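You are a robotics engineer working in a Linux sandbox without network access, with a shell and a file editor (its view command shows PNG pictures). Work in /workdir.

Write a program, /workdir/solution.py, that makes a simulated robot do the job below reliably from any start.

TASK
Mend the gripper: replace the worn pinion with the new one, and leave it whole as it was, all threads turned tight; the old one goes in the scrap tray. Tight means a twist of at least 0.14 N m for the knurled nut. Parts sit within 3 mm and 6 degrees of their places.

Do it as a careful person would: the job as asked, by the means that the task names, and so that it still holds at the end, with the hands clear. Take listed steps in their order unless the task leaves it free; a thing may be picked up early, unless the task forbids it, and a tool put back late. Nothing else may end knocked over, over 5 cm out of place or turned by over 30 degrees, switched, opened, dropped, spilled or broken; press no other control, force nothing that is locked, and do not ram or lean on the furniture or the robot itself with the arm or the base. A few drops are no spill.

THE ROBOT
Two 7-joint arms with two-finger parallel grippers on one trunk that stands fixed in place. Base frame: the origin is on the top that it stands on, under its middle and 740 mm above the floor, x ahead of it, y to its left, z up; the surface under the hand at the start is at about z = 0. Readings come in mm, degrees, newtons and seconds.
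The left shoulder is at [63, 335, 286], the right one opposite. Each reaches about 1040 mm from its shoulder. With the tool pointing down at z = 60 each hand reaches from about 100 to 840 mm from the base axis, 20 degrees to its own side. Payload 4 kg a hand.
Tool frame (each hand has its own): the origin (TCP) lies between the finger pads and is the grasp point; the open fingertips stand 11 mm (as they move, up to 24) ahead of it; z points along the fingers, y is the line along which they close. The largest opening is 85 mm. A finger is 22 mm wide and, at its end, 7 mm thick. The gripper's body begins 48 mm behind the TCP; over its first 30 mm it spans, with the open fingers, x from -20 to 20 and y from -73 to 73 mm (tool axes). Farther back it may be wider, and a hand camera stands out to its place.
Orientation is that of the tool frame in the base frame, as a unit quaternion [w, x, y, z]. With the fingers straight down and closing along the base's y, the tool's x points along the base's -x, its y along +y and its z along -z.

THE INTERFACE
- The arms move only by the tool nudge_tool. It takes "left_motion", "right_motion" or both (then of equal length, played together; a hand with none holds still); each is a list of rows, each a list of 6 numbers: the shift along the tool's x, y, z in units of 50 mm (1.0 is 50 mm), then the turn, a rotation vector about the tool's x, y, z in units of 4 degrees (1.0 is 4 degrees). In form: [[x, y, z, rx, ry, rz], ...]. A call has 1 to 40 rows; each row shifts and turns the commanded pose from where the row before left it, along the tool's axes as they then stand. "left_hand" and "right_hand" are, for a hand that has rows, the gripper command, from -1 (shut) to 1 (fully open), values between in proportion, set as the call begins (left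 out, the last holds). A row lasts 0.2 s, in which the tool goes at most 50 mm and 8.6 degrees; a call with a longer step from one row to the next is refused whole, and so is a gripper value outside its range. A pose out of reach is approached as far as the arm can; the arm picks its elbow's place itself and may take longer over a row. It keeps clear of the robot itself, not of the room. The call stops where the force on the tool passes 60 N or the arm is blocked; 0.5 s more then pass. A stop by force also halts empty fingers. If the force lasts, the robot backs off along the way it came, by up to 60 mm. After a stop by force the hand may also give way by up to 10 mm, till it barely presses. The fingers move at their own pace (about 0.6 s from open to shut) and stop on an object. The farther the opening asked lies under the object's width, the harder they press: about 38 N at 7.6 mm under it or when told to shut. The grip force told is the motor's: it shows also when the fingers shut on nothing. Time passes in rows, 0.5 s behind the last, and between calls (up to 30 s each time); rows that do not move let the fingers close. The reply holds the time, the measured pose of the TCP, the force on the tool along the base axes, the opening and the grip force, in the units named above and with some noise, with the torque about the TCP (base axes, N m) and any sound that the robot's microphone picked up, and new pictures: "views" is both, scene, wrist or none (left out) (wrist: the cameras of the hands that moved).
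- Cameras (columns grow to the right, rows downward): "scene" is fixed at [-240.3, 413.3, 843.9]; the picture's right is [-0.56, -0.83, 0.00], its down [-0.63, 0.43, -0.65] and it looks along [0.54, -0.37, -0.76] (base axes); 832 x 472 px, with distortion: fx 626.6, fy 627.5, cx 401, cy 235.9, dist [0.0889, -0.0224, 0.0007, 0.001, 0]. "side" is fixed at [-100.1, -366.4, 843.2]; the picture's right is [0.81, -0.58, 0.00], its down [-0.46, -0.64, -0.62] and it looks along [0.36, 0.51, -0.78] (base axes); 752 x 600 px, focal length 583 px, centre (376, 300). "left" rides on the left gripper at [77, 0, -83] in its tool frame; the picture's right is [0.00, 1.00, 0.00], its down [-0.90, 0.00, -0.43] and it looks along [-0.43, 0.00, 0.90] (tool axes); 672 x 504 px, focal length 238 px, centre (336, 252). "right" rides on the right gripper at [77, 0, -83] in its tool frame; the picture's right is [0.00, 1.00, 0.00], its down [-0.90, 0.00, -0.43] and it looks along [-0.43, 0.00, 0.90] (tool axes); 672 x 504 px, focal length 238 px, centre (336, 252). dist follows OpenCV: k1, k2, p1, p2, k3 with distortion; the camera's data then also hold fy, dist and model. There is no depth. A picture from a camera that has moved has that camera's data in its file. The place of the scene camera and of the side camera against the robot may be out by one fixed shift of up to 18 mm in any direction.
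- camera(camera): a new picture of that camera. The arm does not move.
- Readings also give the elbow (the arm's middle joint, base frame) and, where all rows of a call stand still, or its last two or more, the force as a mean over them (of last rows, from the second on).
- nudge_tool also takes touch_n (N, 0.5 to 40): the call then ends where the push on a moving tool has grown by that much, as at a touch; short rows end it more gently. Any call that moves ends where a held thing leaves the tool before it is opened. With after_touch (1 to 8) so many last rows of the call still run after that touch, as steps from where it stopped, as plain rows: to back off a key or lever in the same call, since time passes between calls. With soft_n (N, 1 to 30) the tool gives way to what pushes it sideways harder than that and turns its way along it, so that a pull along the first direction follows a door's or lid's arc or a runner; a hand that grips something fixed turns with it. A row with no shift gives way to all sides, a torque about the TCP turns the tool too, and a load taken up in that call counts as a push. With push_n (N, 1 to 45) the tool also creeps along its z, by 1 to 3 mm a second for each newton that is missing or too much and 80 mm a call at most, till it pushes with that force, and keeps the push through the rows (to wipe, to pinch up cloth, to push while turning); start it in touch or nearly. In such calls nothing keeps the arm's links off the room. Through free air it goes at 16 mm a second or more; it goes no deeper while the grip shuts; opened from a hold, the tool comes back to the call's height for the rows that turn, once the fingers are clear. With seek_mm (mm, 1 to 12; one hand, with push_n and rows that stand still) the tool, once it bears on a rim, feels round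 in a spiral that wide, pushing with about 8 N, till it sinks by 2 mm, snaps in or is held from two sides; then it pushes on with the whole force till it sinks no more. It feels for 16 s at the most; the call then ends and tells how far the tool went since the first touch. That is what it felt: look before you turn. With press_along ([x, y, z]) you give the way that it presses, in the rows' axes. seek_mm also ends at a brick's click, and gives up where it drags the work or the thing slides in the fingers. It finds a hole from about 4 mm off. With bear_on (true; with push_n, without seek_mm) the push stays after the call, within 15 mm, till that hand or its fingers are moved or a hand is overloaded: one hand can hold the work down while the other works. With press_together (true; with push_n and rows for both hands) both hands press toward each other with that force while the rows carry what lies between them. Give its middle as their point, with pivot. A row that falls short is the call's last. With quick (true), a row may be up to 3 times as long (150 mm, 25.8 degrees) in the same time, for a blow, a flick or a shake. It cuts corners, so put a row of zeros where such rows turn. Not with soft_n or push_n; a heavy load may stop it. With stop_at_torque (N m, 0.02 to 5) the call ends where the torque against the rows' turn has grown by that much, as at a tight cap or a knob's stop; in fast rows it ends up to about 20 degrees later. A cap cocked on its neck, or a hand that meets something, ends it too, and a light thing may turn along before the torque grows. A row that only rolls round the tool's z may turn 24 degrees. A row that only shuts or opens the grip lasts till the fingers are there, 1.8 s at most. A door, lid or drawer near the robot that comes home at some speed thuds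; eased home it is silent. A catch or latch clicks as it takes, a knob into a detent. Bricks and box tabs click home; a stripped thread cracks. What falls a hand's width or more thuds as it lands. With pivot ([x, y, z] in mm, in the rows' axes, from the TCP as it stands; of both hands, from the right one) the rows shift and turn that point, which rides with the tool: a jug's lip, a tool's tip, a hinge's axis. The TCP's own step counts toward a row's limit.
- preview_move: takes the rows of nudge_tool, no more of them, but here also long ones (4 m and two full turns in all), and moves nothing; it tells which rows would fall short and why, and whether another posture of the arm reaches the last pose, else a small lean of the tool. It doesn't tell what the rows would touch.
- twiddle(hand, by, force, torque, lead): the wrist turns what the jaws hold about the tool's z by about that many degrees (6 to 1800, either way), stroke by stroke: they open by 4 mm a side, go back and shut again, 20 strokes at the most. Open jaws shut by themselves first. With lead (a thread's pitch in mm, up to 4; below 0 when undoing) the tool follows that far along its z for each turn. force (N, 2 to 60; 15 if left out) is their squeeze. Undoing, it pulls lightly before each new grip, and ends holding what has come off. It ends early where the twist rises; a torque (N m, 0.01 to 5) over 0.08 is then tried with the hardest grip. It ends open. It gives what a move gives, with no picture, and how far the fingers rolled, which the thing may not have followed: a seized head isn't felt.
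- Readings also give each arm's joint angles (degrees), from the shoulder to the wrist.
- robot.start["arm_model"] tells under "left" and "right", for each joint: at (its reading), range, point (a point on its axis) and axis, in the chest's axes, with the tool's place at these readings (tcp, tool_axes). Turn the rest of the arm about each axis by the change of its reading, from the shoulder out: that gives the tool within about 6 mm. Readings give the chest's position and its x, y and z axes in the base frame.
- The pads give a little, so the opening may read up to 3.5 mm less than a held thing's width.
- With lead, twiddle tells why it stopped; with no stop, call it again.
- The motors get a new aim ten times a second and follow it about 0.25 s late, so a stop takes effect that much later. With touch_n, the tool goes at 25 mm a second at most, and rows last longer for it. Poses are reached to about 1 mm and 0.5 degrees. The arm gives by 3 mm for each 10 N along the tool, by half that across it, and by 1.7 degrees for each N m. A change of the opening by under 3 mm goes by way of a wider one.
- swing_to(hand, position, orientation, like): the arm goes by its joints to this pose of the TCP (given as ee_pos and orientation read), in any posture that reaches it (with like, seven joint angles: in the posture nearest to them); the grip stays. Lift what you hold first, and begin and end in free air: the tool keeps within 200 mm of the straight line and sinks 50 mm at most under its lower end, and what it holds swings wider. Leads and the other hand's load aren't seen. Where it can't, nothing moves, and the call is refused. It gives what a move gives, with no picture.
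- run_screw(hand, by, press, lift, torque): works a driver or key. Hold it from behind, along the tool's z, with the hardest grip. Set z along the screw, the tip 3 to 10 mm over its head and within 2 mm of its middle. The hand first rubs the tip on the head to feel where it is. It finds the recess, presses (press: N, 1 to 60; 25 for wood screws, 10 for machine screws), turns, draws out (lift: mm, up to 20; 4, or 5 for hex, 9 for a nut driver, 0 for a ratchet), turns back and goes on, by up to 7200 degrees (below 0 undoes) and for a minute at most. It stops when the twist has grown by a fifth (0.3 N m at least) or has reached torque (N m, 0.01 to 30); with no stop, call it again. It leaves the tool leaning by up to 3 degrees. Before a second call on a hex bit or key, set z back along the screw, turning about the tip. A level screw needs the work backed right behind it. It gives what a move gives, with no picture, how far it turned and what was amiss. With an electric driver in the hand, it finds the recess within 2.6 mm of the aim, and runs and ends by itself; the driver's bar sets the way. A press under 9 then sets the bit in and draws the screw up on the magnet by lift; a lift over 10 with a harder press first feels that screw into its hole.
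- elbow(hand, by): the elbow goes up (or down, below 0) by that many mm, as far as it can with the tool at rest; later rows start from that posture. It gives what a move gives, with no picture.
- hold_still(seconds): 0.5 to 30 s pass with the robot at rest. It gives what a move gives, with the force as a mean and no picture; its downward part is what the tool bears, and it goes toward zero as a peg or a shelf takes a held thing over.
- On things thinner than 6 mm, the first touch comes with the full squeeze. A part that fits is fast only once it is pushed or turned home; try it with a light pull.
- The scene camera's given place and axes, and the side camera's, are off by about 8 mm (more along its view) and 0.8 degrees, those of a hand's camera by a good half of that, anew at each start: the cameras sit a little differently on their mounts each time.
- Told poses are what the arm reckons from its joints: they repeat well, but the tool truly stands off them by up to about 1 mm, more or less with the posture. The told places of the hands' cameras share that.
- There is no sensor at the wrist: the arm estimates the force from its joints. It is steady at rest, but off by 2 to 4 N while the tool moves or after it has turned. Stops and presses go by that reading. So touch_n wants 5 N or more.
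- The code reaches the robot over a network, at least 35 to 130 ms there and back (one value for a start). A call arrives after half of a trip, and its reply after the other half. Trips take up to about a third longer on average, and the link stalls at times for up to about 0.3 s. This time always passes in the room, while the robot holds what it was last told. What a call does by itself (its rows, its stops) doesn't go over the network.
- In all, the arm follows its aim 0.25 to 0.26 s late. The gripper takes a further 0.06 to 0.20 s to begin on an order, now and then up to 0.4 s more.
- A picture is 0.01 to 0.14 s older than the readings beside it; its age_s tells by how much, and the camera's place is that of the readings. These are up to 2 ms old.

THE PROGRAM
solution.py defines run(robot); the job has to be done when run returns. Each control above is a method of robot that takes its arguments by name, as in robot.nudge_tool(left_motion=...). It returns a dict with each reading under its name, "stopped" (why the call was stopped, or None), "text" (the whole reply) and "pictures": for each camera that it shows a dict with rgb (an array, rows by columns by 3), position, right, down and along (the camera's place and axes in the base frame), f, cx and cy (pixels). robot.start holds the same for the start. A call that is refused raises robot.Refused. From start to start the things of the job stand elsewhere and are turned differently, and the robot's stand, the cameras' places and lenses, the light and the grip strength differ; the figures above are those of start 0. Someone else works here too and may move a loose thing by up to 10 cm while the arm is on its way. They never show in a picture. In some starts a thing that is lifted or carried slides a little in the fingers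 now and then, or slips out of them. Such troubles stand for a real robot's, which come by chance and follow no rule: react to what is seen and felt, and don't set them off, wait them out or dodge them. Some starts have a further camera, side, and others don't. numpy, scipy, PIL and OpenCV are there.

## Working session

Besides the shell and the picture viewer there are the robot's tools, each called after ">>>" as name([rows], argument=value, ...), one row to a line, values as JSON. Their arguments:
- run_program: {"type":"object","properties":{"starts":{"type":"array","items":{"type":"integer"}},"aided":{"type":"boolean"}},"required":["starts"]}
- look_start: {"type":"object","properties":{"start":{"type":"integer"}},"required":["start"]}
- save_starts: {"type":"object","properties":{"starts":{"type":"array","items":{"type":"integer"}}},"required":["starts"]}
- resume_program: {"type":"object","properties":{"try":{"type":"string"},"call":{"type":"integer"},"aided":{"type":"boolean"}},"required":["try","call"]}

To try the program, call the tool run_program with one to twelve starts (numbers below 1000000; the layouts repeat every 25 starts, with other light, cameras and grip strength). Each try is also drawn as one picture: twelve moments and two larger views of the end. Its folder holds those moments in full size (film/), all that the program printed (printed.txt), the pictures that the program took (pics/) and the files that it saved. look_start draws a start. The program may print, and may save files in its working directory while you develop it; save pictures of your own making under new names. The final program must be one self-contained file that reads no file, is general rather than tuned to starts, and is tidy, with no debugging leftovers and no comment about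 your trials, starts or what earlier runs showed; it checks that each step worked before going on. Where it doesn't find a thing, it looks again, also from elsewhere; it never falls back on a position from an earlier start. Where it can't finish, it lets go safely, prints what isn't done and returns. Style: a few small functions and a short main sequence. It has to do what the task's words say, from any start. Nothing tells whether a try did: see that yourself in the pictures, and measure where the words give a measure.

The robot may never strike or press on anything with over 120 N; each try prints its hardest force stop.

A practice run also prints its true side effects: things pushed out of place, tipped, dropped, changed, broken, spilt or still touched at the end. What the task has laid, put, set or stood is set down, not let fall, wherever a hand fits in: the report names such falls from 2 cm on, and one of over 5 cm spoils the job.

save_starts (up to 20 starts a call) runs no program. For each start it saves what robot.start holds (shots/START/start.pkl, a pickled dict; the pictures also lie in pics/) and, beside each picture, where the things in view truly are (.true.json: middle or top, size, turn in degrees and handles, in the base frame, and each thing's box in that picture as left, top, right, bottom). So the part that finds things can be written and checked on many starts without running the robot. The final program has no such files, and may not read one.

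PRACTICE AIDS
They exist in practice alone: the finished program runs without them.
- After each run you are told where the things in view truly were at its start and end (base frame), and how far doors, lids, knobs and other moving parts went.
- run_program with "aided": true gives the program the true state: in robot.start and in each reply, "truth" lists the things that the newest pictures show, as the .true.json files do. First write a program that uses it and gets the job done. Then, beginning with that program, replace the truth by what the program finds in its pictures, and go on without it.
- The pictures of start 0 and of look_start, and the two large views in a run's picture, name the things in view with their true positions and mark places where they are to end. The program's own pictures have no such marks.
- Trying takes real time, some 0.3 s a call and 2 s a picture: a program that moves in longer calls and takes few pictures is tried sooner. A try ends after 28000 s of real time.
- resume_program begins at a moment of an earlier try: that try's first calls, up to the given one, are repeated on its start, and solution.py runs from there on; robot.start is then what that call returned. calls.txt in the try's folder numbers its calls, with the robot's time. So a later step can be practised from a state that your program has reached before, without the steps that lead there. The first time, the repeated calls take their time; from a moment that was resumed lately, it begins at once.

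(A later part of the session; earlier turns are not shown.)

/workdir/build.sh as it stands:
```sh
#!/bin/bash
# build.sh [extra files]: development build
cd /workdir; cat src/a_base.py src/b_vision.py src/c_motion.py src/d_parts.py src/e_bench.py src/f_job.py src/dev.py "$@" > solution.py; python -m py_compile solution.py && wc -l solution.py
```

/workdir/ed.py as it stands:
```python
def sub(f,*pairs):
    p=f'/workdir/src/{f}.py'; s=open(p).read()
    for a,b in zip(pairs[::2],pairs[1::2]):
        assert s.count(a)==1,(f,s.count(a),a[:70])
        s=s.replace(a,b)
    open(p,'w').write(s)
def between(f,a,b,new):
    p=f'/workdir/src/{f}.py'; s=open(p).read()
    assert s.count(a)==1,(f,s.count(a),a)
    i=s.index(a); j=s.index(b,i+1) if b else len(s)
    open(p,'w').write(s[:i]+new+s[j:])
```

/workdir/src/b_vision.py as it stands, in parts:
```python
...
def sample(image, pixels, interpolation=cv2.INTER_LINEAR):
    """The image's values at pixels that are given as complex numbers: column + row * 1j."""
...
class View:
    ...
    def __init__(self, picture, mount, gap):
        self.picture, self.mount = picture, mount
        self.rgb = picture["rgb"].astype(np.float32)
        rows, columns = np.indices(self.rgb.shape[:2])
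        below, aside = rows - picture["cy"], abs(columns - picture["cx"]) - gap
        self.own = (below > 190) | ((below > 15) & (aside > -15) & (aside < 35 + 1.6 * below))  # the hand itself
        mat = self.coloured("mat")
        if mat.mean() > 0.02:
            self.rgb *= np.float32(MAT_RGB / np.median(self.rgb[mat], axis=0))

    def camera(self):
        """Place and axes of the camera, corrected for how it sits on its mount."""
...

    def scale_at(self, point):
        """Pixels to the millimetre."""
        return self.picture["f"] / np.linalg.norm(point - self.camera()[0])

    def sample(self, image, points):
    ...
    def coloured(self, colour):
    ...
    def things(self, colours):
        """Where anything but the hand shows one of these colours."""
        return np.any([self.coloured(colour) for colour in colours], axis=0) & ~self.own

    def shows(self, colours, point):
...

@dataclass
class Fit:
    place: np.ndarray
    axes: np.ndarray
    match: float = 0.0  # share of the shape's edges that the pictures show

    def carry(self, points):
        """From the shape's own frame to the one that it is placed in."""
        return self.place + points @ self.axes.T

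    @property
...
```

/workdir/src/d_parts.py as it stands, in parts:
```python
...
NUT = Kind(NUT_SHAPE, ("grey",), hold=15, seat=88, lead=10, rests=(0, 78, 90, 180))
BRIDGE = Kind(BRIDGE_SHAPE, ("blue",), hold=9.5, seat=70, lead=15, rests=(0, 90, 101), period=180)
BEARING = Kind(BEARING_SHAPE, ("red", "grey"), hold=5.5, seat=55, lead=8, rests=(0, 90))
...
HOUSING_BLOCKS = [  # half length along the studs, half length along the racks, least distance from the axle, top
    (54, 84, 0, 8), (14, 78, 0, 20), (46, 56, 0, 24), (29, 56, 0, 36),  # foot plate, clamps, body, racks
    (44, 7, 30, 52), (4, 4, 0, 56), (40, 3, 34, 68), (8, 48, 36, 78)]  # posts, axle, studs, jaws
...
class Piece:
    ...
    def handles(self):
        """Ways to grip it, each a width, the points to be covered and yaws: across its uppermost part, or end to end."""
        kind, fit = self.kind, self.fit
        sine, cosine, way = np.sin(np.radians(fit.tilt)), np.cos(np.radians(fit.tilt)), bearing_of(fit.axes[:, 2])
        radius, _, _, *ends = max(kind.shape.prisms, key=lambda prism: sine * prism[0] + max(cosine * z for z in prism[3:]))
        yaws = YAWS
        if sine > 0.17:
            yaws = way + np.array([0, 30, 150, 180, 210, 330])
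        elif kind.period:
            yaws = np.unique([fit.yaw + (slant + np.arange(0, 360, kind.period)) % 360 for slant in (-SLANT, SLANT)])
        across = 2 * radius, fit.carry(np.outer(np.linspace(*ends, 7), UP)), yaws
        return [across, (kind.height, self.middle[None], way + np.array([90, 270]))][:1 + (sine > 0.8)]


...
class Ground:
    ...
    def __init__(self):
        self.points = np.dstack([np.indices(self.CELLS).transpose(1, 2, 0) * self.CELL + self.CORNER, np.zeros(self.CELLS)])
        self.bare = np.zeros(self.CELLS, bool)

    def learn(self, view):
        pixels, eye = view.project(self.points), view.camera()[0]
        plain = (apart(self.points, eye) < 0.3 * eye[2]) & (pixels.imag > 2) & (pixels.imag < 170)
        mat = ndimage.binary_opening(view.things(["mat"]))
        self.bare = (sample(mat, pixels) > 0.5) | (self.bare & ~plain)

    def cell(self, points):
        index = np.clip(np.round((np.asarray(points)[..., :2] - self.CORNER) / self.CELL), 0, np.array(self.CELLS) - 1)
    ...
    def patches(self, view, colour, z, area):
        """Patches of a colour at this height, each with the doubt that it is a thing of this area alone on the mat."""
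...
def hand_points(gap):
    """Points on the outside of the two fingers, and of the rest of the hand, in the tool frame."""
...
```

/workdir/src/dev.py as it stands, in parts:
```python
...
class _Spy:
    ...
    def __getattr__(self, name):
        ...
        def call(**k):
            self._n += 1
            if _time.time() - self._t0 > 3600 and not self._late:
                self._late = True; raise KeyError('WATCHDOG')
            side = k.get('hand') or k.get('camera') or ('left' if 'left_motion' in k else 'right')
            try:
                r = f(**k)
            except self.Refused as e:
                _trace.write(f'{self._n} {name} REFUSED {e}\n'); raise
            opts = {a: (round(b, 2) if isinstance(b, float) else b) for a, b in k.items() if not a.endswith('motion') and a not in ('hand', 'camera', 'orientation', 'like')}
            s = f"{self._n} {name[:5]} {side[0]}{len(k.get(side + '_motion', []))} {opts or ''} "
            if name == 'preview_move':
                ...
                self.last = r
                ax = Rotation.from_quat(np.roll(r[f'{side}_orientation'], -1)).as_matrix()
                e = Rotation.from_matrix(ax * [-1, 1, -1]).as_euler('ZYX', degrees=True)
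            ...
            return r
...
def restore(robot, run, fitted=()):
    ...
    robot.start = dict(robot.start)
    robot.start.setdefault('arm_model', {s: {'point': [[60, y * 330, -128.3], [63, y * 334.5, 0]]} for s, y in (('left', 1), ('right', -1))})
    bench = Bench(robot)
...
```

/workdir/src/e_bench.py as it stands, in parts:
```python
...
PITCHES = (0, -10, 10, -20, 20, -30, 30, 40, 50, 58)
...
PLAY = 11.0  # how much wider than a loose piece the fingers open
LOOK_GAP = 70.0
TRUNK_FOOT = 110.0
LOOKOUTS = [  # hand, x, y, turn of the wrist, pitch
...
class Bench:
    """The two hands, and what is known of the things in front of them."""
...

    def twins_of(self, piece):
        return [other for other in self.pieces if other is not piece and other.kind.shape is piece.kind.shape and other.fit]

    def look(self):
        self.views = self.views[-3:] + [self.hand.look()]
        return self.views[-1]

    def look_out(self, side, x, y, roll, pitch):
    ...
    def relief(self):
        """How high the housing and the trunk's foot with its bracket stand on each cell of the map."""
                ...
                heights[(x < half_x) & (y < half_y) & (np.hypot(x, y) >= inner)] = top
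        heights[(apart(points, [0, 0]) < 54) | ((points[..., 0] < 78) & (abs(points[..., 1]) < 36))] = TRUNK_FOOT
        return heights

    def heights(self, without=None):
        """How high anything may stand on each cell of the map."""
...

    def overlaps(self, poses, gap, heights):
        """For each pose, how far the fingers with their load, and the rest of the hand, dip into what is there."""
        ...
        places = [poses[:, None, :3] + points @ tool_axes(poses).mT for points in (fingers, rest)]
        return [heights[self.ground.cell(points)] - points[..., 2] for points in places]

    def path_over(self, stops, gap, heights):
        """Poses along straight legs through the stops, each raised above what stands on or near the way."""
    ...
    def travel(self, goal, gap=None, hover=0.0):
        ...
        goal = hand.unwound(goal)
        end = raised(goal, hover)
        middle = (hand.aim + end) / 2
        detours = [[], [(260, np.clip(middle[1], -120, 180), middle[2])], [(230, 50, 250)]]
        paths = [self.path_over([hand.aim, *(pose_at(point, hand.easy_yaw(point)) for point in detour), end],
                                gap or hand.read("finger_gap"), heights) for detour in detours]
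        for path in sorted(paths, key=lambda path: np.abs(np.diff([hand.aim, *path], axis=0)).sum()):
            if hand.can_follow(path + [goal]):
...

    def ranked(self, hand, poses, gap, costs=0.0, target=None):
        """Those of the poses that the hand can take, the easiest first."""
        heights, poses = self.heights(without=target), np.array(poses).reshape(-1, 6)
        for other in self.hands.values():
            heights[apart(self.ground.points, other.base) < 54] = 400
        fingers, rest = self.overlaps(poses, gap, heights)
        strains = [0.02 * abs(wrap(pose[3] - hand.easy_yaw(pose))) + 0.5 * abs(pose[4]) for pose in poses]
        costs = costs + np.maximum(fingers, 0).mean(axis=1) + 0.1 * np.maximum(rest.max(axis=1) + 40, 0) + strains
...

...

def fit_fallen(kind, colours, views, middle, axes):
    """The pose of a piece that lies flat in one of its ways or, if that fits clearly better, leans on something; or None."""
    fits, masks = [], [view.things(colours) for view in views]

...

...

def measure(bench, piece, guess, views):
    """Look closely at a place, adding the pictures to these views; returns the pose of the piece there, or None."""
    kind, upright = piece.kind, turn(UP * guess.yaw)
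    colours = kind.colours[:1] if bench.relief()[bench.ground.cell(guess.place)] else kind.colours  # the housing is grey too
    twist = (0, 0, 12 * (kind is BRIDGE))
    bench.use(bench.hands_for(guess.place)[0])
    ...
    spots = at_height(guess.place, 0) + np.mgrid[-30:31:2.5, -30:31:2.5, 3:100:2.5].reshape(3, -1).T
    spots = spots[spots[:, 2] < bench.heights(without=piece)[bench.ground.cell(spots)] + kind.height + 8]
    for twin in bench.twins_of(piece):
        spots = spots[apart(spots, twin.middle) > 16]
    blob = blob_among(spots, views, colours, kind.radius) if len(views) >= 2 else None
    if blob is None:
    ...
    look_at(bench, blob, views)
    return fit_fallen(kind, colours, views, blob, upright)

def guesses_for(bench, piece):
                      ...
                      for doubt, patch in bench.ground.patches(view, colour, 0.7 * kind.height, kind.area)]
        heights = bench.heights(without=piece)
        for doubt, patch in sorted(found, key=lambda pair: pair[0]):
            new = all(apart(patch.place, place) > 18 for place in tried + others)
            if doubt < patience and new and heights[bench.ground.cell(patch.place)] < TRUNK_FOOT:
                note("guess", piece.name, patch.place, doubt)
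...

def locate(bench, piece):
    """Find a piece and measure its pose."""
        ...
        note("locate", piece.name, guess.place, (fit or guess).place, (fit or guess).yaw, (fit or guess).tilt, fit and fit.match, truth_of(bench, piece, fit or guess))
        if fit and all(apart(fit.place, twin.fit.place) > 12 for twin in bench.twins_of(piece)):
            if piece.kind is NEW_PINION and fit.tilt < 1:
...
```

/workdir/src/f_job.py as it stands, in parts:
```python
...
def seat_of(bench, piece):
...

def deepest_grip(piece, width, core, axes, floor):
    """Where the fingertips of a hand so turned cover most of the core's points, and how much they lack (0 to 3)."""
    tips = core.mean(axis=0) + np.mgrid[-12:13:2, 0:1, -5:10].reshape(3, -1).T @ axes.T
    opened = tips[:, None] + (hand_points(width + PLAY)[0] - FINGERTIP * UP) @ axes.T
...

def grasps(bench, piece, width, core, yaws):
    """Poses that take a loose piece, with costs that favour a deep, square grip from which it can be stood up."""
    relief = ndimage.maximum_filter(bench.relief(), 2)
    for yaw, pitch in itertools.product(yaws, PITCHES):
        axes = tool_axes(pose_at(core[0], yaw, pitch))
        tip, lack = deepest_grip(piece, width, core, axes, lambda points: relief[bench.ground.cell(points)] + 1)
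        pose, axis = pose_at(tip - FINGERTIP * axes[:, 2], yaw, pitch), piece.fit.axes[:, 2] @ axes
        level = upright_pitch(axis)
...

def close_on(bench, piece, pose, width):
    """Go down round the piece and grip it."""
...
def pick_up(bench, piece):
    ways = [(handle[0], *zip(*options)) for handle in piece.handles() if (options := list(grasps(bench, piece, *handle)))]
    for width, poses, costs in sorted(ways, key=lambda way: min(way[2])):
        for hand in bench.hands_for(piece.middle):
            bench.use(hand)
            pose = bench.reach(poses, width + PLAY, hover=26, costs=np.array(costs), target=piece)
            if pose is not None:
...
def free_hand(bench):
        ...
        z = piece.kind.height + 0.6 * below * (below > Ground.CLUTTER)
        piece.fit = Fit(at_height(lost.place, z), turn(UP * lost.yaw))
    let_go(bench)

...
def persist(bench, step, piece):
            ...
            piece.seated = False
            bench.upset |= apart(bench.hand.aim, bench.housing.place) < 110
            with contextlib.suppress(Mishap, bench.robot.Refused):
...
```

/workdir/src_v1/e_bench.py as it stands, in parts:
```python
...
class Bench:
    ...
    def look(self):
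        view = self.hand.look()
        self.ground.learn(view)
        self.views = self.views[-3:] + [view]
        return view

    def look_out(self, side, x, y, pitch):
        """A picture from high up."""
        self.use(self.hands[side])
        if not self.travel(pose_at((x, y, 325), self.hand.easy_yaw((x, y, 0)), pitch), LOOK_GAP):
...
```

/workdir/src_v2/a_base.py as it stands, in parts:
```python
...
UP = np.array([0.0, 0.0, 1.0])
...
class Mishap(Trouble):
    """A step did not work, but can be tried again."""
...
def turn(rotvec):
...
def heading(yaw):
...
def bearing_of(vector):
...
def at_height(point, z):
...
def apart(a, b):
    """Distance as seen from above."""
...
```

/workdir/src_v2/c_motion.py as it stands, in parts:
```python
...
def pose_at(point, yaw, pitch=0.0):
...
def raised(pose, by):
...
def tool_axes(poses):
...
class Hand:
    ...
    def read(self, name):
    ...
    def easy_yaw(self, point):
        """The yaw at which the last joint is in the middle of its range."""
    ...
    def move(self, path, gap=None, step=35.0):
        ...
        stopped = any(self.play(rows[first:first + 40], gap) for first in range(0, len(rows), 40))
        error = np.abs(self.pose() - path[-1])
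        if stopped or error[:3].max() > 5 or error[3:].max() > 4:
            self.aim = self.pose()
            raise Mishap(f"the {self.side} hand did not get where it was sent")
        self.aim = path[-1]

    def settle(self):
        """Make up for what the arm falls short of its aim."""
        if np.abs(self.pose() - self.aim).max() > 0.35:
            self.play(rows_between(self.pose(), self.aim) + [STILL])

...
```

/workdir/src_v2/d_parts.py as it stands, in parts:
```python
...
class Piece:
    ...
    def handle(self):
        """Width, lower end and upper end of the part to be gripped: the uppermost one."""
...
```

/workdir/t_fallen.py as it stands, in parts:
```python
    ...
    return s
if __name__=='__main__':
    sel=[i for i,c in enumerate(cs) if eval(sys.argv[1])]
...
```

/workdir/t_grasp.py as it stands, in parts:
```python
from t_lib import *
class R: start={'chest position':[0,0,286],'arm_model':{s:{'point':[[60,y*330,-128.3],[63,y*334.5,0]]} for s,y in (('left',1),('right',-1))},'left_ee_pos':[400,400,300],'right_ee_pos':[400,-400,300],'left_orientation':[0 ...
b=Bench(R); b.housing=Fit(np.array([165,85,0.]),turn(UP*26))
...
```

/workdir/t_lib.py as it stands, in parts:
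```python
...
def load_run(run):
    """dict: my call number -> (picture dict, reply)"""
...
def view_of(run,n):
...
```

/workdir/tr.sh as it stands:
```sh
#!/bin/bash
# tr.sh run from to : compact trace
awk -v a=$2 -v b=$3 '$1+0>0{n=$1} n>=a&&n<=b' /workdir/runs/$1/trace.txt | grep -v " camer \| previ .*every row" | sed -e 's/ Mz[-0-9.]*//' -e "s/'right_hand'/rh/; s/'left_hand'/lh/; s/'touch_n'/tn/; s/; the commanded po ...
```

View /workdir/v/m.png

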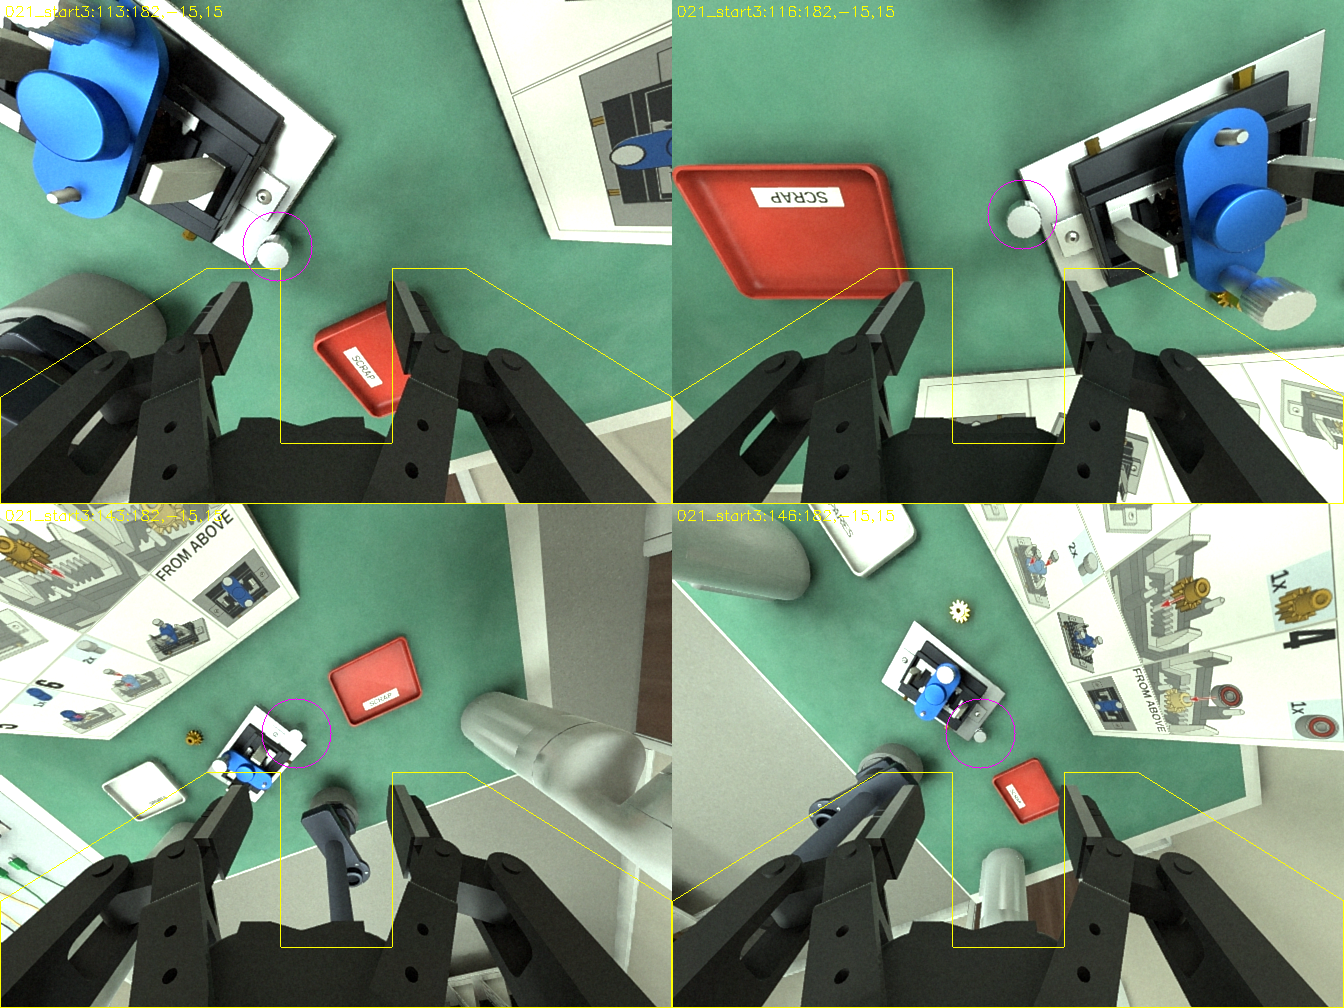

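```bash
cd /workdir; cat > e13.py <<'E'
from ed import *
sub('b_vision',
'''        mat = self.coloured("mat")
''','''        self.backdrop = np.zeros(rows.shape, bool)  # fixed things, against which grey tells nothing
        mat = self.coloured("mat")
''',
'''    def scale_at(self, point):''','''    def points_at(self, heights):
        """Where the rays through every second pixel come down to each of these heights."""
        place, axes = self.camera()
        rows, columns = np.indices(self.own.shape)[:, ::2, ::2]
        rays = np.dstack([columns - self.picture["cx"], rows - self.picture["cy"], 0 * rows + self.picture["f"]]) @ axes.T
        return (place + rays * (z - place[2]) / np.minimum(rays[..., 2:], -1) for z in heights)

    def scale_at(self, point):''',
'''        return np.any([self.coloured(colour) for colour in colours], axis=0) & ~self.own''',
'''        return np.any([self.coloured(colour) & ~(self.backdrop & (colour == "grey")) for colour in colours], axis=0) & ~self.own''')
sub('c_motion','''        error = np.abs(self.pose() - path[-1])
        if stopped or error[:3].max() > 5 or error[3:].max() > 4:
            self.aim = self.pose()
            raise Mishap(f"the {self.side} hand did not get where it was sent")
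        self.aim = path[-1]

    def settle(self):
        """Make up for what the arm falls short of its aim."""
        if np.abs(self.pose() - self.aim).max() > 0.35:
''','''        if not stopped:
            self.aim = path[-1]
            self.settle(within=4)
        if stopped or np.abs(self.pose() - self.aim).max() > 5:
            self.aim = self.pose()
            raise Mishap(f"the {self.side} hand did not get where it was sent")

    def settle(self, within=0.35):
        """Make up for what the arm falls a little short of its aim."""
        if within < np.abs(self.pose() - self.aim).max() < 20:
''')
sub('d_parts',
'''        self.bare = np.zeros(self.CELLS, bool)
''','''        self.bare = np.zeros(self.CELLS, bool)
        self.floor = np.zeros(self.CELLS, bool)  # where the mat or the tray has ever shown
''',
'''(self.bare & ~plain)
''','''(self.bare & ~plain)
        self.floor |= sample(mat | view.things(["red"]), pixels) > 0.5
''',
'''        """Ways to grip it, each a width, the points to be covered and yaws: across its uppermost part, or end to end."""''',
'''        """Ways to grip it: across its uppermost part, or end to end."""''',
'''        across = 2 * radius, fit.carry(np.outer(np.linspace(*ends, 7), UP)), yaws
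        return [across, (kind.height, self.middle[None], way + np.array([90, 270]))][:1 + (sine > 0.8)]
''','''        yield Handle(2 * radius, 2 * radius, fit.carry(np.outer(np.linspace(*ends, 7), UP)), yaws)
        if sine > 0.8:
            along = (self.hull - self.middle) @ heading(way)
            core = self.middle + heading(way) * (along.max() + along.min()) / 2
            yield Handle(kind.height, np.ptp(along), core[None], way + np.array([90, 270]))
''',
'''@dataclass
class Piece:''','''@dataclass
class Handle:
    width: float  # between the fingers once it is gripped
    span: float  # what the open fingers have to pass
    core: np.ndarray  # points that the fingers should cover
    yaws: np.ndarray


@dataclass
class Piece:''')
sub('e_bench',
'TRUNK_FOOT = 110.0','TRUNK_FOOT = 115.0  # height of the trunk\'s foot with its bracket',
'''        self.views = self.views[-3:] + [self.hand.look()]
        return self.views[-1]
''','''        view = self.hand.look()
        fixed = np.where(self.relief() > 0, self.heights(), 17 * ~self.ground.floor)
        fixed = ndimage.maximum_filter(self.with_arms(fixed), 3)
        hits = [fixed[self.ground.cell(points)] > points[..., 2] for points in view.points_at(np.r_[0:120:8, 120:240:20])]
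        view.backdrop = cv2.resize(np.uint8(np.any(hits, axis=0)), view.own.shape[::-1]) > 0
        self.views = self.views[-3:] + [view]
        return view
''',
'''& (abs(points[..., 1]) < 36))] = TRUNK_FOOT''','''& (abs(points[..., 1]) < 30))] = TRUNK_FOOT''',
'''    def overlaps(self, poses, gap, heights):''','''    def with_arms(self, heights):
        bases = np.any([apart(self.ground.points, hand.base) < 54 for hand in self.hands.values()], axis=0)
        return np.where(bases, 400, heights)

    def standing_at(self, points, heights):
        """How high things stand at these points, of which the low ones pass under the trunk's bracket."""
        found = heights[self.ground.cell(points)]
        return np.where((found >= TRUNK_FOOT) & (points[..., 2] < 45) & (abs(apart(points, [0, 0]) - 74) < 20), 0, found)

    def beside_trunk(self, pose, gap):
        """The pose, drawn away from the trunk till the fingers can rise past its bracket."""
        fingers, trunk = hand_points(gap)[0] @ tool_axes(pose).T, ndimage.maximum_filter(self.relief(), 7) == TRUNK_FOOT
        while pose[2] < TRUNK_FOOT and trunk[self.ground.cell(pose[:3] + fingers)].any():
            pose = pose + np.r_[4 * heading(bearing_of(pose)), 0, 0, 0]
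        return pose

    def overlaps(self, poses, gap, heights):''',
'[heights[self.ground.cell(points)] - points[..., 2] for points in places]','[self.standing_at(points, heights) - points[..., 2] for points in places]',
'''        end = raised(goal, hover)
        middle = (hand.aim + end) / 2
''','''        width = gap or hand.read("finger_gap")
        start, end = self.beside_trunk(hand.aim, width), self.beside_trunk(raised(goal, hover), width)
        middle = (start + end) / 2
''',
'''        paths = [self.path_over([hand.aim, *(pose_at(point, hand.easy_yaw(point)) for point in detour), end],
                                gap or hand.read("finger_gap"), heights) for detour in detours]
''','''        stops = [[start, *(pose_at(point, hand.easy_yaw(point)) for point in detour), end] for detour in detours]
        paths = [[start, *self.path_over(way, width, heights), raised(goal, hover)] for way in stops]
''',
'''        heights, poses = self.heights(without=target), np.array(poses).reshape(-1, 6)
        for other in self.hands.values():
            heights[apart(self.ground.points, other.base) < 54] = 400
        fingers, rest = self.overlaps(poses, gap, heights)
''','''        poses = np.array(poses).reshape(-1, 6)
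        fingers, rest = self.overlaps(poses, gap, self.with_arms(self.heights(without=target)))
''',
'''    def twins_of(self, piece):
        return [other for other in self.pieces if other is not piece and other.kind.shape is piece.kind.shape and other.fit]
''','''    def lookalikes(self, piece):
        """The middles of other pieces that share its shape or a colour with it."""
        return [other.middle for other in self.pieces if other is not piece and other.fit and
                (other.kind.shape is piece.kind.shape or set(other.kind.colours) & set(piece.kind.colours))]
''',
'''    for twin in bench.twins_of(piece):
        spots = spots[apart(spots, twin.middle) > 16]
''','''    for middle in bench.lookalikes(piece):
        spots = spots[apart(spots, middle) > 16]
''',
'def fit_fallen(kind, colours, views, middle, axes):','def fit_fallen(kind, views, middle, axes):',
'[view.things(colours) for view in views]','[view.things(kind.colours) for view in views]',
'''    kind, upright = piece.kind, turn(UP * guess.yaw)
    colours = kind.colours[:1] if bench.relief()[bench.ground.cell(guess.place)] else kind.colours  # the housing is grey too
''','''    kind, colours, upright = piece.kind, piece.kind.colours, turn(UP * guess.yaw)
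''',
'fit_fallen(kind, colours, views, blob, upright)','fit_fallen(kind, views, blob, upright)',
'''    spots = spots[spots[:, 2] < bench.heights(without=piece)[bench.ground.cell(spots)] + kind.height + 8]
''','''    spots = spots[spots[:, 2] < ndimage.maximum_filter(bench.relief(), 15)[bench.ground.cell(spots)] + kind.radius + 18]
''',
'''            if doubt < patience and new and heights[bench.ground.cell(patch.place)] < TRUNK_FOOT:''','''            if doubt < patience and new and bench.standing_at(patch.place, heights) < TRUNK_FOOT:''',
'''        heights = bench.heights(without=piece)
        for doubt''','''        heights = bench.with_arms(bench.heights(without=piece))
        for doubt''',
'''def locate(bench, piece):''','''def is_plausible(bench, piece, fit, views):
    """Whether this pose rests on the mat or the housing, is not a lookalike's and shows the piece's first colour."""
    hull, middle = fit.carry(piece.kind.shape.hull), fit.carry(-UP * piece.kind.height / 2)
    borne = -5 < hull[:, 2].min() < (100 if bench.relief()[bench.ground.cell(hull)].any() else 10)
    alone = all(apart(middle, other) > 12 for other in bench.lookalikes(piece))
    return borne and alone and any(view.shows(piece.kind.colours[:1], middle) for view in views)


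def locate(bench, piece):''',
'''        if fit and all(apart(fit.place, twin.fit.place) > 12 for twin in bench.twins_of(piece)):''','''        if fit and is_plausible(bench, piece, fit, views):''')
sub('f_job',
'''def deepest_grip(piece, width, core, axes, floor):
    """Where the fingertips of a hand so turned cover most of the core's points, and how much they lack (0 to 3)."""
''','''def deepest_grip(piece, handle, axes, floor):
    """Where the fingertips of a hand so turned cover most of the handle's core, and how much they lack (0 to 3)."""
    core, width = handle.core, handle.span
''',
'def grasps(bench, piece, width, core, yaws):','def grasps(bench, piece, handle):',
'''itertools.product(yaws, PITCHES):
        axes = tool_axes(pose_at(core[0], yaw, pitch))
        tip, lack = deepest_grip(piece, width, core, axes, lambda points: relief[bench.ground.cell(points)] + 1)
''','''itertools.product(handle.yaws, PITCHES):
        axes = tool_axes(pose_at(piece.middle, yaw, pitch))
        tip, lack = deepest_grip(piece, handle, axes, lambda points: bench.standing_at(points, relief) + 1)
''',
'''    ways = [(handle[0], *zip(*options)) for handle in piece.handles() if (options := list(grasps(bench, piece, *handle)))]
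    for width, poses, costs in''','''    ways = [(handle, *zip(*options)) for handle in piece.handles() if (options := list(grasps(bench, piece, handle)))]
    bench.upset |= apart(piece.middle, bench.housing.place) < 60
    for handle, poses, costs in''',
'poses, width + PLAY, hover=26','poses, handle.span + PLAY, hover=26',
'''                close_on(bench, piece, pose, width)''','''                close_on(bench, piece, pose, handle.width)''',
'bench.housing.place) < 110','bench.housing.place) < 60')
E
python e13.py && ./build.sh x_inject.py
```

```text
1502 solution.py
```

```bash
cd /workdir; J=1 ./tr.sh 021_start21 733 745 | grep -v "#" | cut -c1-170; J=1 ./tr.sh 021_start3 247 258 | grep -v "#" | cut -c1-170
```

```text
735 r6 {rh: 0.65} t1951.3 [189.3,-138.1,85.4] [-75.5,0.0,-0.2] F[-0.2,-1.1,-1.5] g70.5/0.1 J[35,19,-25,142,20,22,27]
738 r19 {rh: 0.65} t1956.8 [188.3,-169.5,71.6] [164.6,-15.0,-0.2] F[0.5,0.7,1.6] g70.5/0.2 J[30,23,-4,142,-22,27,-29]
741 r13 {rh: 0.65} t1990.3 [330.5,-306.2,325.3] [-174.2,0.1,0.0] F[0.2,-0.4,2.1] g70.5/0.1 J[18,-5,11,108,1,77,-1]
742 r1 {rh: 0.89} t1991.3 [330.5,-306.0,325.1] [-174.2,0.1,0.1] F[0.1,-1.0,2.6] g81.3/0.0 J[18,-5,11,108,1,77,-1]
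743 r2  t1992.3 [330.9,-305.2,329.5] [-174.2,0.1,0.1] F[0.6,-1.5,0.7] g81.3/0.2 J[18,-5,11,107,1,78,-1]
745 r31 {rh: 0.65} t1999.8 [332.4,163.7,70.3] [-15.1,0.1,-0.1] F[-0.4,-0.7,-2.2] g70.5/0.1 J[48,51,-24,78,22,56,88]
247 previ r16  right hand would fall short: row 14,15,16 (row 14: the arm would meet the robot's body; short by 6.0 mm and 4.0 degrees; no clear posture reaches th
248 previ r15  right hand would fall short: row 7,8,9,10,11,12,13,14,15 (row 7: the arm would meet the robot's body; short by 3.0 mm and 7.0 degrees; another
250 r37 {rh: 0.65} t541.4 [70.2,-21.9,150.3] [29.9,-14.7,-0.1] F[1.2,-0.7,1.2] g69.9/0.1 J[93,12,-10,131,28,37,85]
252 previ r11  right hand would fall short: row 1,2,3,4,5,6,7,8,9,10,11 (row 1: the arm would meet the robot's body; short by 20.0 mm and 8.0 degrees; anot
254 r29 {rh: 0.65} t573.2 [95.2,-9.6,165.9] [7.4,-12.2,-0.2] F[-0.6,-1.3,0.7] g69.9/0.0 J[92,13,-4,123,19,45,78]
255 r1 {rh: 0.88} t574.2 [94.8,-9.9,165.9] [7.5,-12.3,-0.2] F[-0.9,-1.6,1.0] g80.1/0.0 J[92,13,-4,123,19,45,78]
256 r4  t575.7 [94.7,-10.9,210.5] [7.4,-12.2,-0.2] F[-0.4,-1.5,1.3] g80.1/0.0 J[91,9,-5,118,16,54,82]
258 r19 {rh: 0.65} t580.7 [210.2,-35.2,85.1] [-120.1,0.2,0.3] F[-10.2,-1.9,-1.3] g69.9/0.1 J[78,25,20,126,-16,30,14]
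```

```bash
cd /workdir; cat > e14.py <<'E'
from ed import *
sub('e_bench',
'''    """Whether this pose rests on the mat or the housing, is not a lookalike's and shows the piece's first colour."""''',
'''    """Whether this pose rests on the mat or the housing and is not a lookalike's; a bearing must show its red seal."""''',
'''    return borne and alone and any(view.shows(piece.kind.colours[:1], middle) for view in views)''',
'''    return borne and alone and (piece.kind is not BEARING or any(view.shows(["red"], middle) for view in views))''')
sub('f_job','''        piece.fit = Fit(at_height(lost.place, z), turn(UP * lost.yaw))
''','''        piece.fit, seat = Fit(at_height(lost.place, z), turn(UP * lost.yaw)), seat_of(bench, piece)
        if apart(lost.place, seat.place) < 8:
            piece.fit = Fit(seat.place + 3 * UP, seat.axes)
''')
sub('c_motion','self.settle(within=4)','self.settle(within=3)')
E
python e14.py; cat > t_back.py <<'E'
from t_lib import *
class R:
    start={'chest position':[0,0,286],'arm_model':{s:{'point':[[60,y*330,-128.3],[63,y*334.5,0]]} for s,y in (('left',1),('right',-1))}}
    for s in ('left','right'): start[s+'_orientation']=[0,0,1,0]; start[s+'_ee_pos']=[300,0,300]
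def bench_of(run):
    b=Bench(R); c=run[1]['right']; b.housing=Fit(at_height(c[6:8],0),turn(UP*c[8]))
    for n in list(run[0])[:3]: b.ground.learn(view_of(run,n))
    return b
def look(b,run,n):
    b.hand.look=lambda: view_of(run,n)
    return b.look()
if __name__=='__main__':
    ims=[]
    for r,ns,seated in (('021_start3',(113,116,146,158),1),('021_start14',(270,273),0),('021_start21',(570,573),1)):
        run=load_run(r); b=bench_of(run)
        if seated:
            b.pieces=[Piece('n',NUT,1),Piece('b',BRIDGE)]
            for p in b.pieces: p.fit=seat_of(b,p)
        for n in ns:
            if n not in run[0]: n=min(run[0],key=lambda k:abs(k-n))
            t0=time.time(); v=look(b,run,n); t1=time.time()-t0
            kind=NUT if seated else BEARING
            print(r,n,round(t1,2),[(col[0],round(d),p.place[:2].round().astype(int).tolist()) for col in kind.colours for d,p in b.ground.patches(v,col,0.7*kind.height,kind.area) if d<200])
            im=np.clip(v.rgb*1.3,0,255); im[v.backdrop]*=0.45; im[v.things(['grey'])]=(255,0,255)
            ims.append(cv2.resize(im.astype(np.uint8)[:,:,::-1],None,fx=0.55,fy=0.55))
    cv2.imwrite('v/m.png',np.vstack([np.hstack(ims[i:i+4]) for i in range(0,8,4)]))
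E
python t_back.py
```

```text
021_start3 113 0.3 [('g', 33, [179, -18]), ('g', 90, [400, -124])]
021_start3 116 0.31 [('g', 33, [185, -15]), ('g', 0, [265, 206])]
021_start3 146 0.34 [('g', 33, [181, -16]), ('g', 0, [252, 161])]
021_start3 158 0.32 []
021_start14 270 0.28 [('r', 46, [151, 124]), ('g', 33, [150, 125]), ('g', 0, [186, 171]), ('g', 58, [246, -50]), ('g', 128, [238, 99]), ('g', 87, [250, 266]), ('g', 0, [261, 174]), ('g', 103, [341, -111])]
021_start14 273 0.25 [('g', 33, [143, 117]), ('g', 68, [161, -58]), ('g', 103, [214, 120]), ('g', 48, [231, -51]), ('g', 0, [244, 187])]
021_start21 570 0.3 [('g', 33, [234, 67]), ('g', 0, [267, 155]), ('g', 0, [333, 163])]
021_start21 573 0.28 [('g', 4, [334, 161]), ('g', 33, [378, 255])]
```

View /workdir/v/m.png

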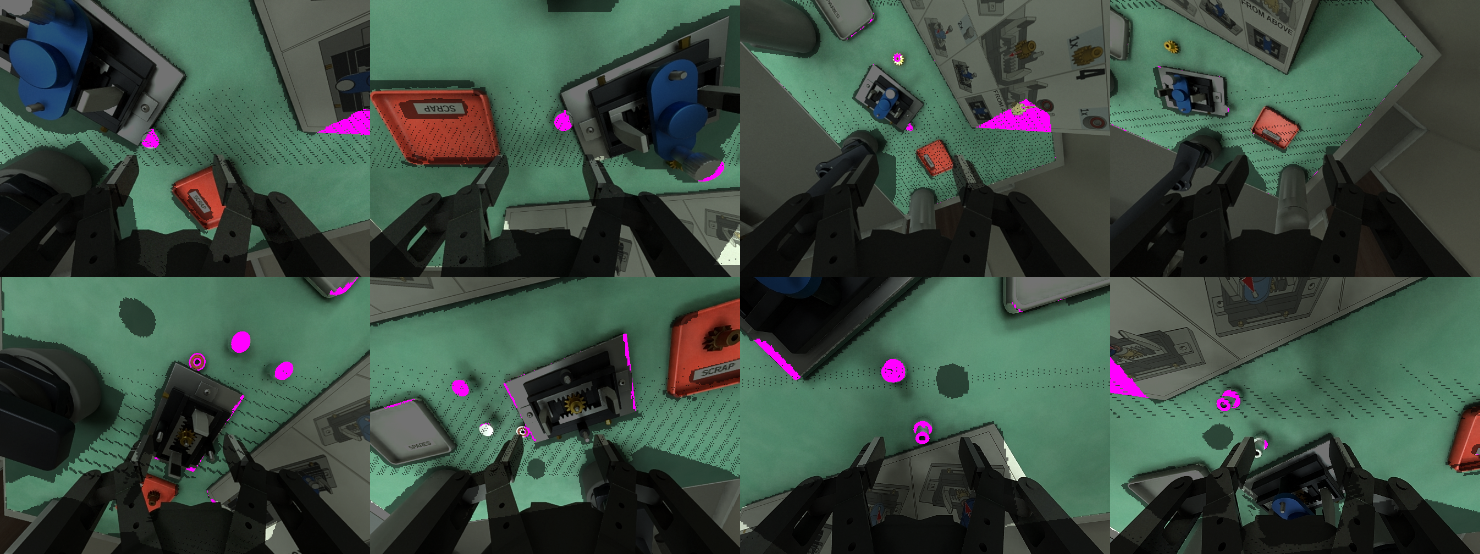

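```bash
cd /workdir; cat > e15.py <<'E'
from ed import *
sub('e_bench','''        view = self.hand.look()
        fixed = np.where(self.relief() > 0, self.heights(), 17 * ~self.ground.floor)
        fixed = ndimage.maximum_filter(self.with_arms(fixed), 3)
''','''        view = self.hand.look()
        fixed = np.maximum(self.heights() * (self.relief() > 0), 18 * ~self.ground.floor)
        fixed = ndimage.maximum_filter(self.with_arms(fixed), 4)
''','np.r_[0:120:8, 120:240:20]','np.r_[1:120:8, 120:240:20]')
sub('d_parts','(54, 84, 0, 8)','(55, 85, 0, 8)')
E
python e15.py; python t_back.py
```

```text
021_start3 113 0.4 [('g', 33, [179, -19]), ('g', 86, [401, -124])]
021_start3 116 0.54 [('g', 33, [186, -16]), ('g', 94, [263, 212])]
021_start3 146 0.37 [('g', 33, [181, -17]), ('g', 0, [252, 161])]
021_start3 158 0.37 []
021_start14 270 0.34 [('r', 46, [151, 124]), ('g', 29, [150, 127]), ('g', 0, [186, 171]), ('g', 131, [250, 266]), ('g', 0, [261, 174]), ('g', 118, [341, -111])]
021_start14 273 0.38 [('g', 0, [244, 186])]
021_start21 570 0.39 [('g', 0, [267, 155]), ('g', 0, [333, 163])]
021_start21 573 0.36 [('g', 4, [334, 161]), ('g', 33, [378, 256])]
```

View /workdir/v/m.png

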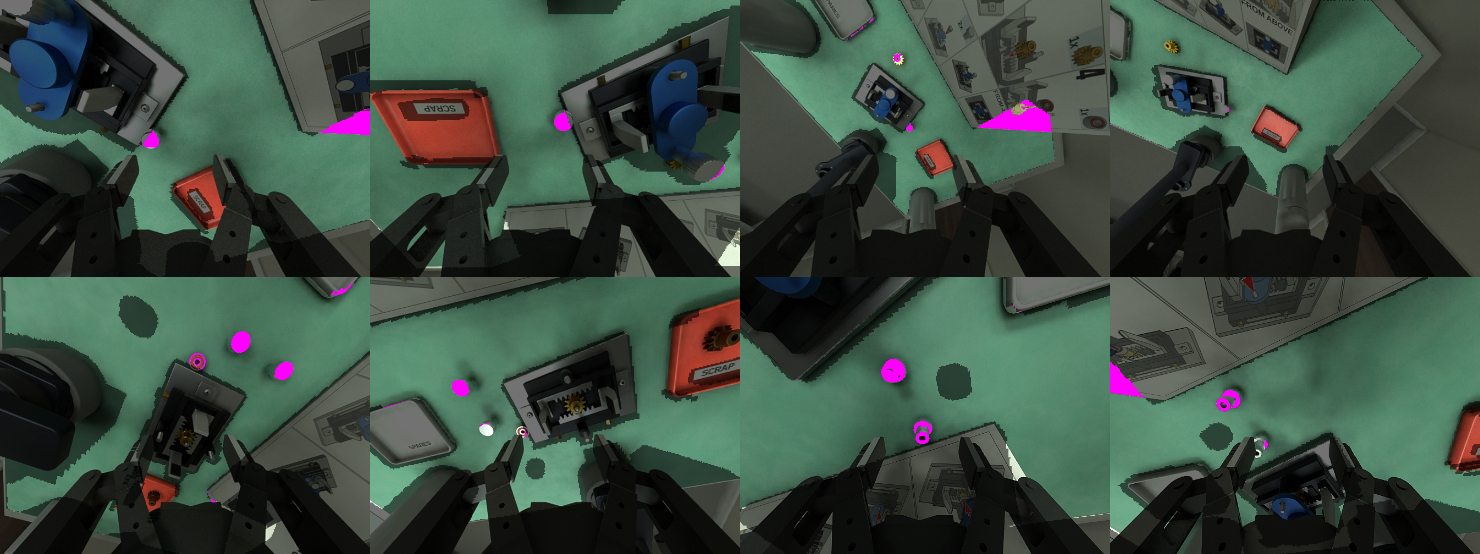

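```bash
cd /workdir && ls && wc -l src/*.py && cat build.sh && cat src/x_inject.py 2>/dev/null || cat x_inject.py
```

```text
__pycache__
base.py
build.sh
cands.pkl
cases.pkl
e1.py
e10.py
e11.py
e12.py
e13.py
e14.py
e15.py
e2.py
e3.py
e4.py
e5.py
e6.py
e7.py
e8.py
e9.py
ed.py
ev.sh
intray.pkl
iou.pkl
m_motion.py
mk.sh
mont.py
moves.py
pics
runs
shots
slides.py
solution.py
src
src_v1
src_v2
start0
summ.py
t_back.py
t_cal.py
t_cands.log
t_cands.py
t_cases.py
t_crop.py
t_dbg.py
t_dbg2.py
t_dim.py
t_dim2.py
t_dim3.py
t_drop.py
t_fallen.py
t_fit.py
t_grasp.py
t_ground.py
t_iou.py
t_lib.py
t_lying.py
t_mask.py
t_ortho.py
t_ortho2.py
t_rule.py
t_show.py
t_slips.py
t_tray.py
t_tri.py
t_tumb.py
tools.py
tr.sh
v
x_drop.py
x_inject.py
x_survey.py
x_torque.py
   57 src/a_base.py
  203 src/b_vision.py
  150 src/c_motion.py
  182 src/d_parts.py
   83 src/dev.py
  363 src/e_bench.py
  428 src/f_job.py
 1466 total
#!/bin/bash
# build.sh [extra files]: development build
cd /workdir; cat src/a_base.py src/b_vision.py src/c_motion.py src/d_parts.py src/e_bench.py src/f_job.py src/dev.py "$@" > solution.py; python -m py_compile solution.py && wc -l solution.py

# ---- fault injection (development only): let the load go in mid-carry; spoil the tooth phase
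_B = []
_init = Bench.__init__
def _new_init(self, robot):
    _init(self, robot); _B.append(self)
    _B.append(np.random.default_rng(int(robot.start['pictures']['right']['rgb'].sum()) + SALT))
Bench.__init__ = _new_init
SALT, DROPS, CHANCE = 1, 2, 0.22
_dropped = []
_move = Hand.move
def _new_move(self, path, gap=None, step=35.0):
    bench, rng = _B
    if bench.load and len(path) > 3 and len(_dropped) < DROPS and rng.random() < CHANCE and bench.load.name not in _dropped:
        near = [i for i, p in enumerate(path) if apart(p, bench.housing.place) < 70]
        k = rng.choice(near) if near and rng.random() < 0.5 else rng.integers(len(path))
        part = list(path[:k + 1]); part[-1] = part[-1] + np.r_[rng.uniform(-8, 8, 2), 0, 0, 0, 0]
        _move(self, part, gap, step)
        _dropped.append(bench.load.name)
        note('INJECT', bench.load.name, self.aim[:3], (self.aim[:3] - bench.housing.place) @ bench.housing.axes)
        self.set_gap(bench.width + 5)
        rest = list(path[k + 1:k + 3])
        if rest: _move(self, rest, gap, step)
        raise Mishap('dropped on purpose')
    return _move(self, path, gap, step)
Hand.move = _new_move
_tooth = tooth_yaw
def tooth_yaw(views, place):
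    off = _B[1].choice([0, 8, 15, -10, 12]); note('PHASE', off)
    return _tooth(views, place) + off

_scrap = scrap
def scrap(bench, piece):
    global JAW
    _scrap(bench, piece)
    if _B[1].random() < 0.4:
        keep = JAW; JAW += _B[1].choice([-5, 4]); note('SHIFT', JAW)
        centre_racks(bench); JAW = keep; bench.upset = True
```

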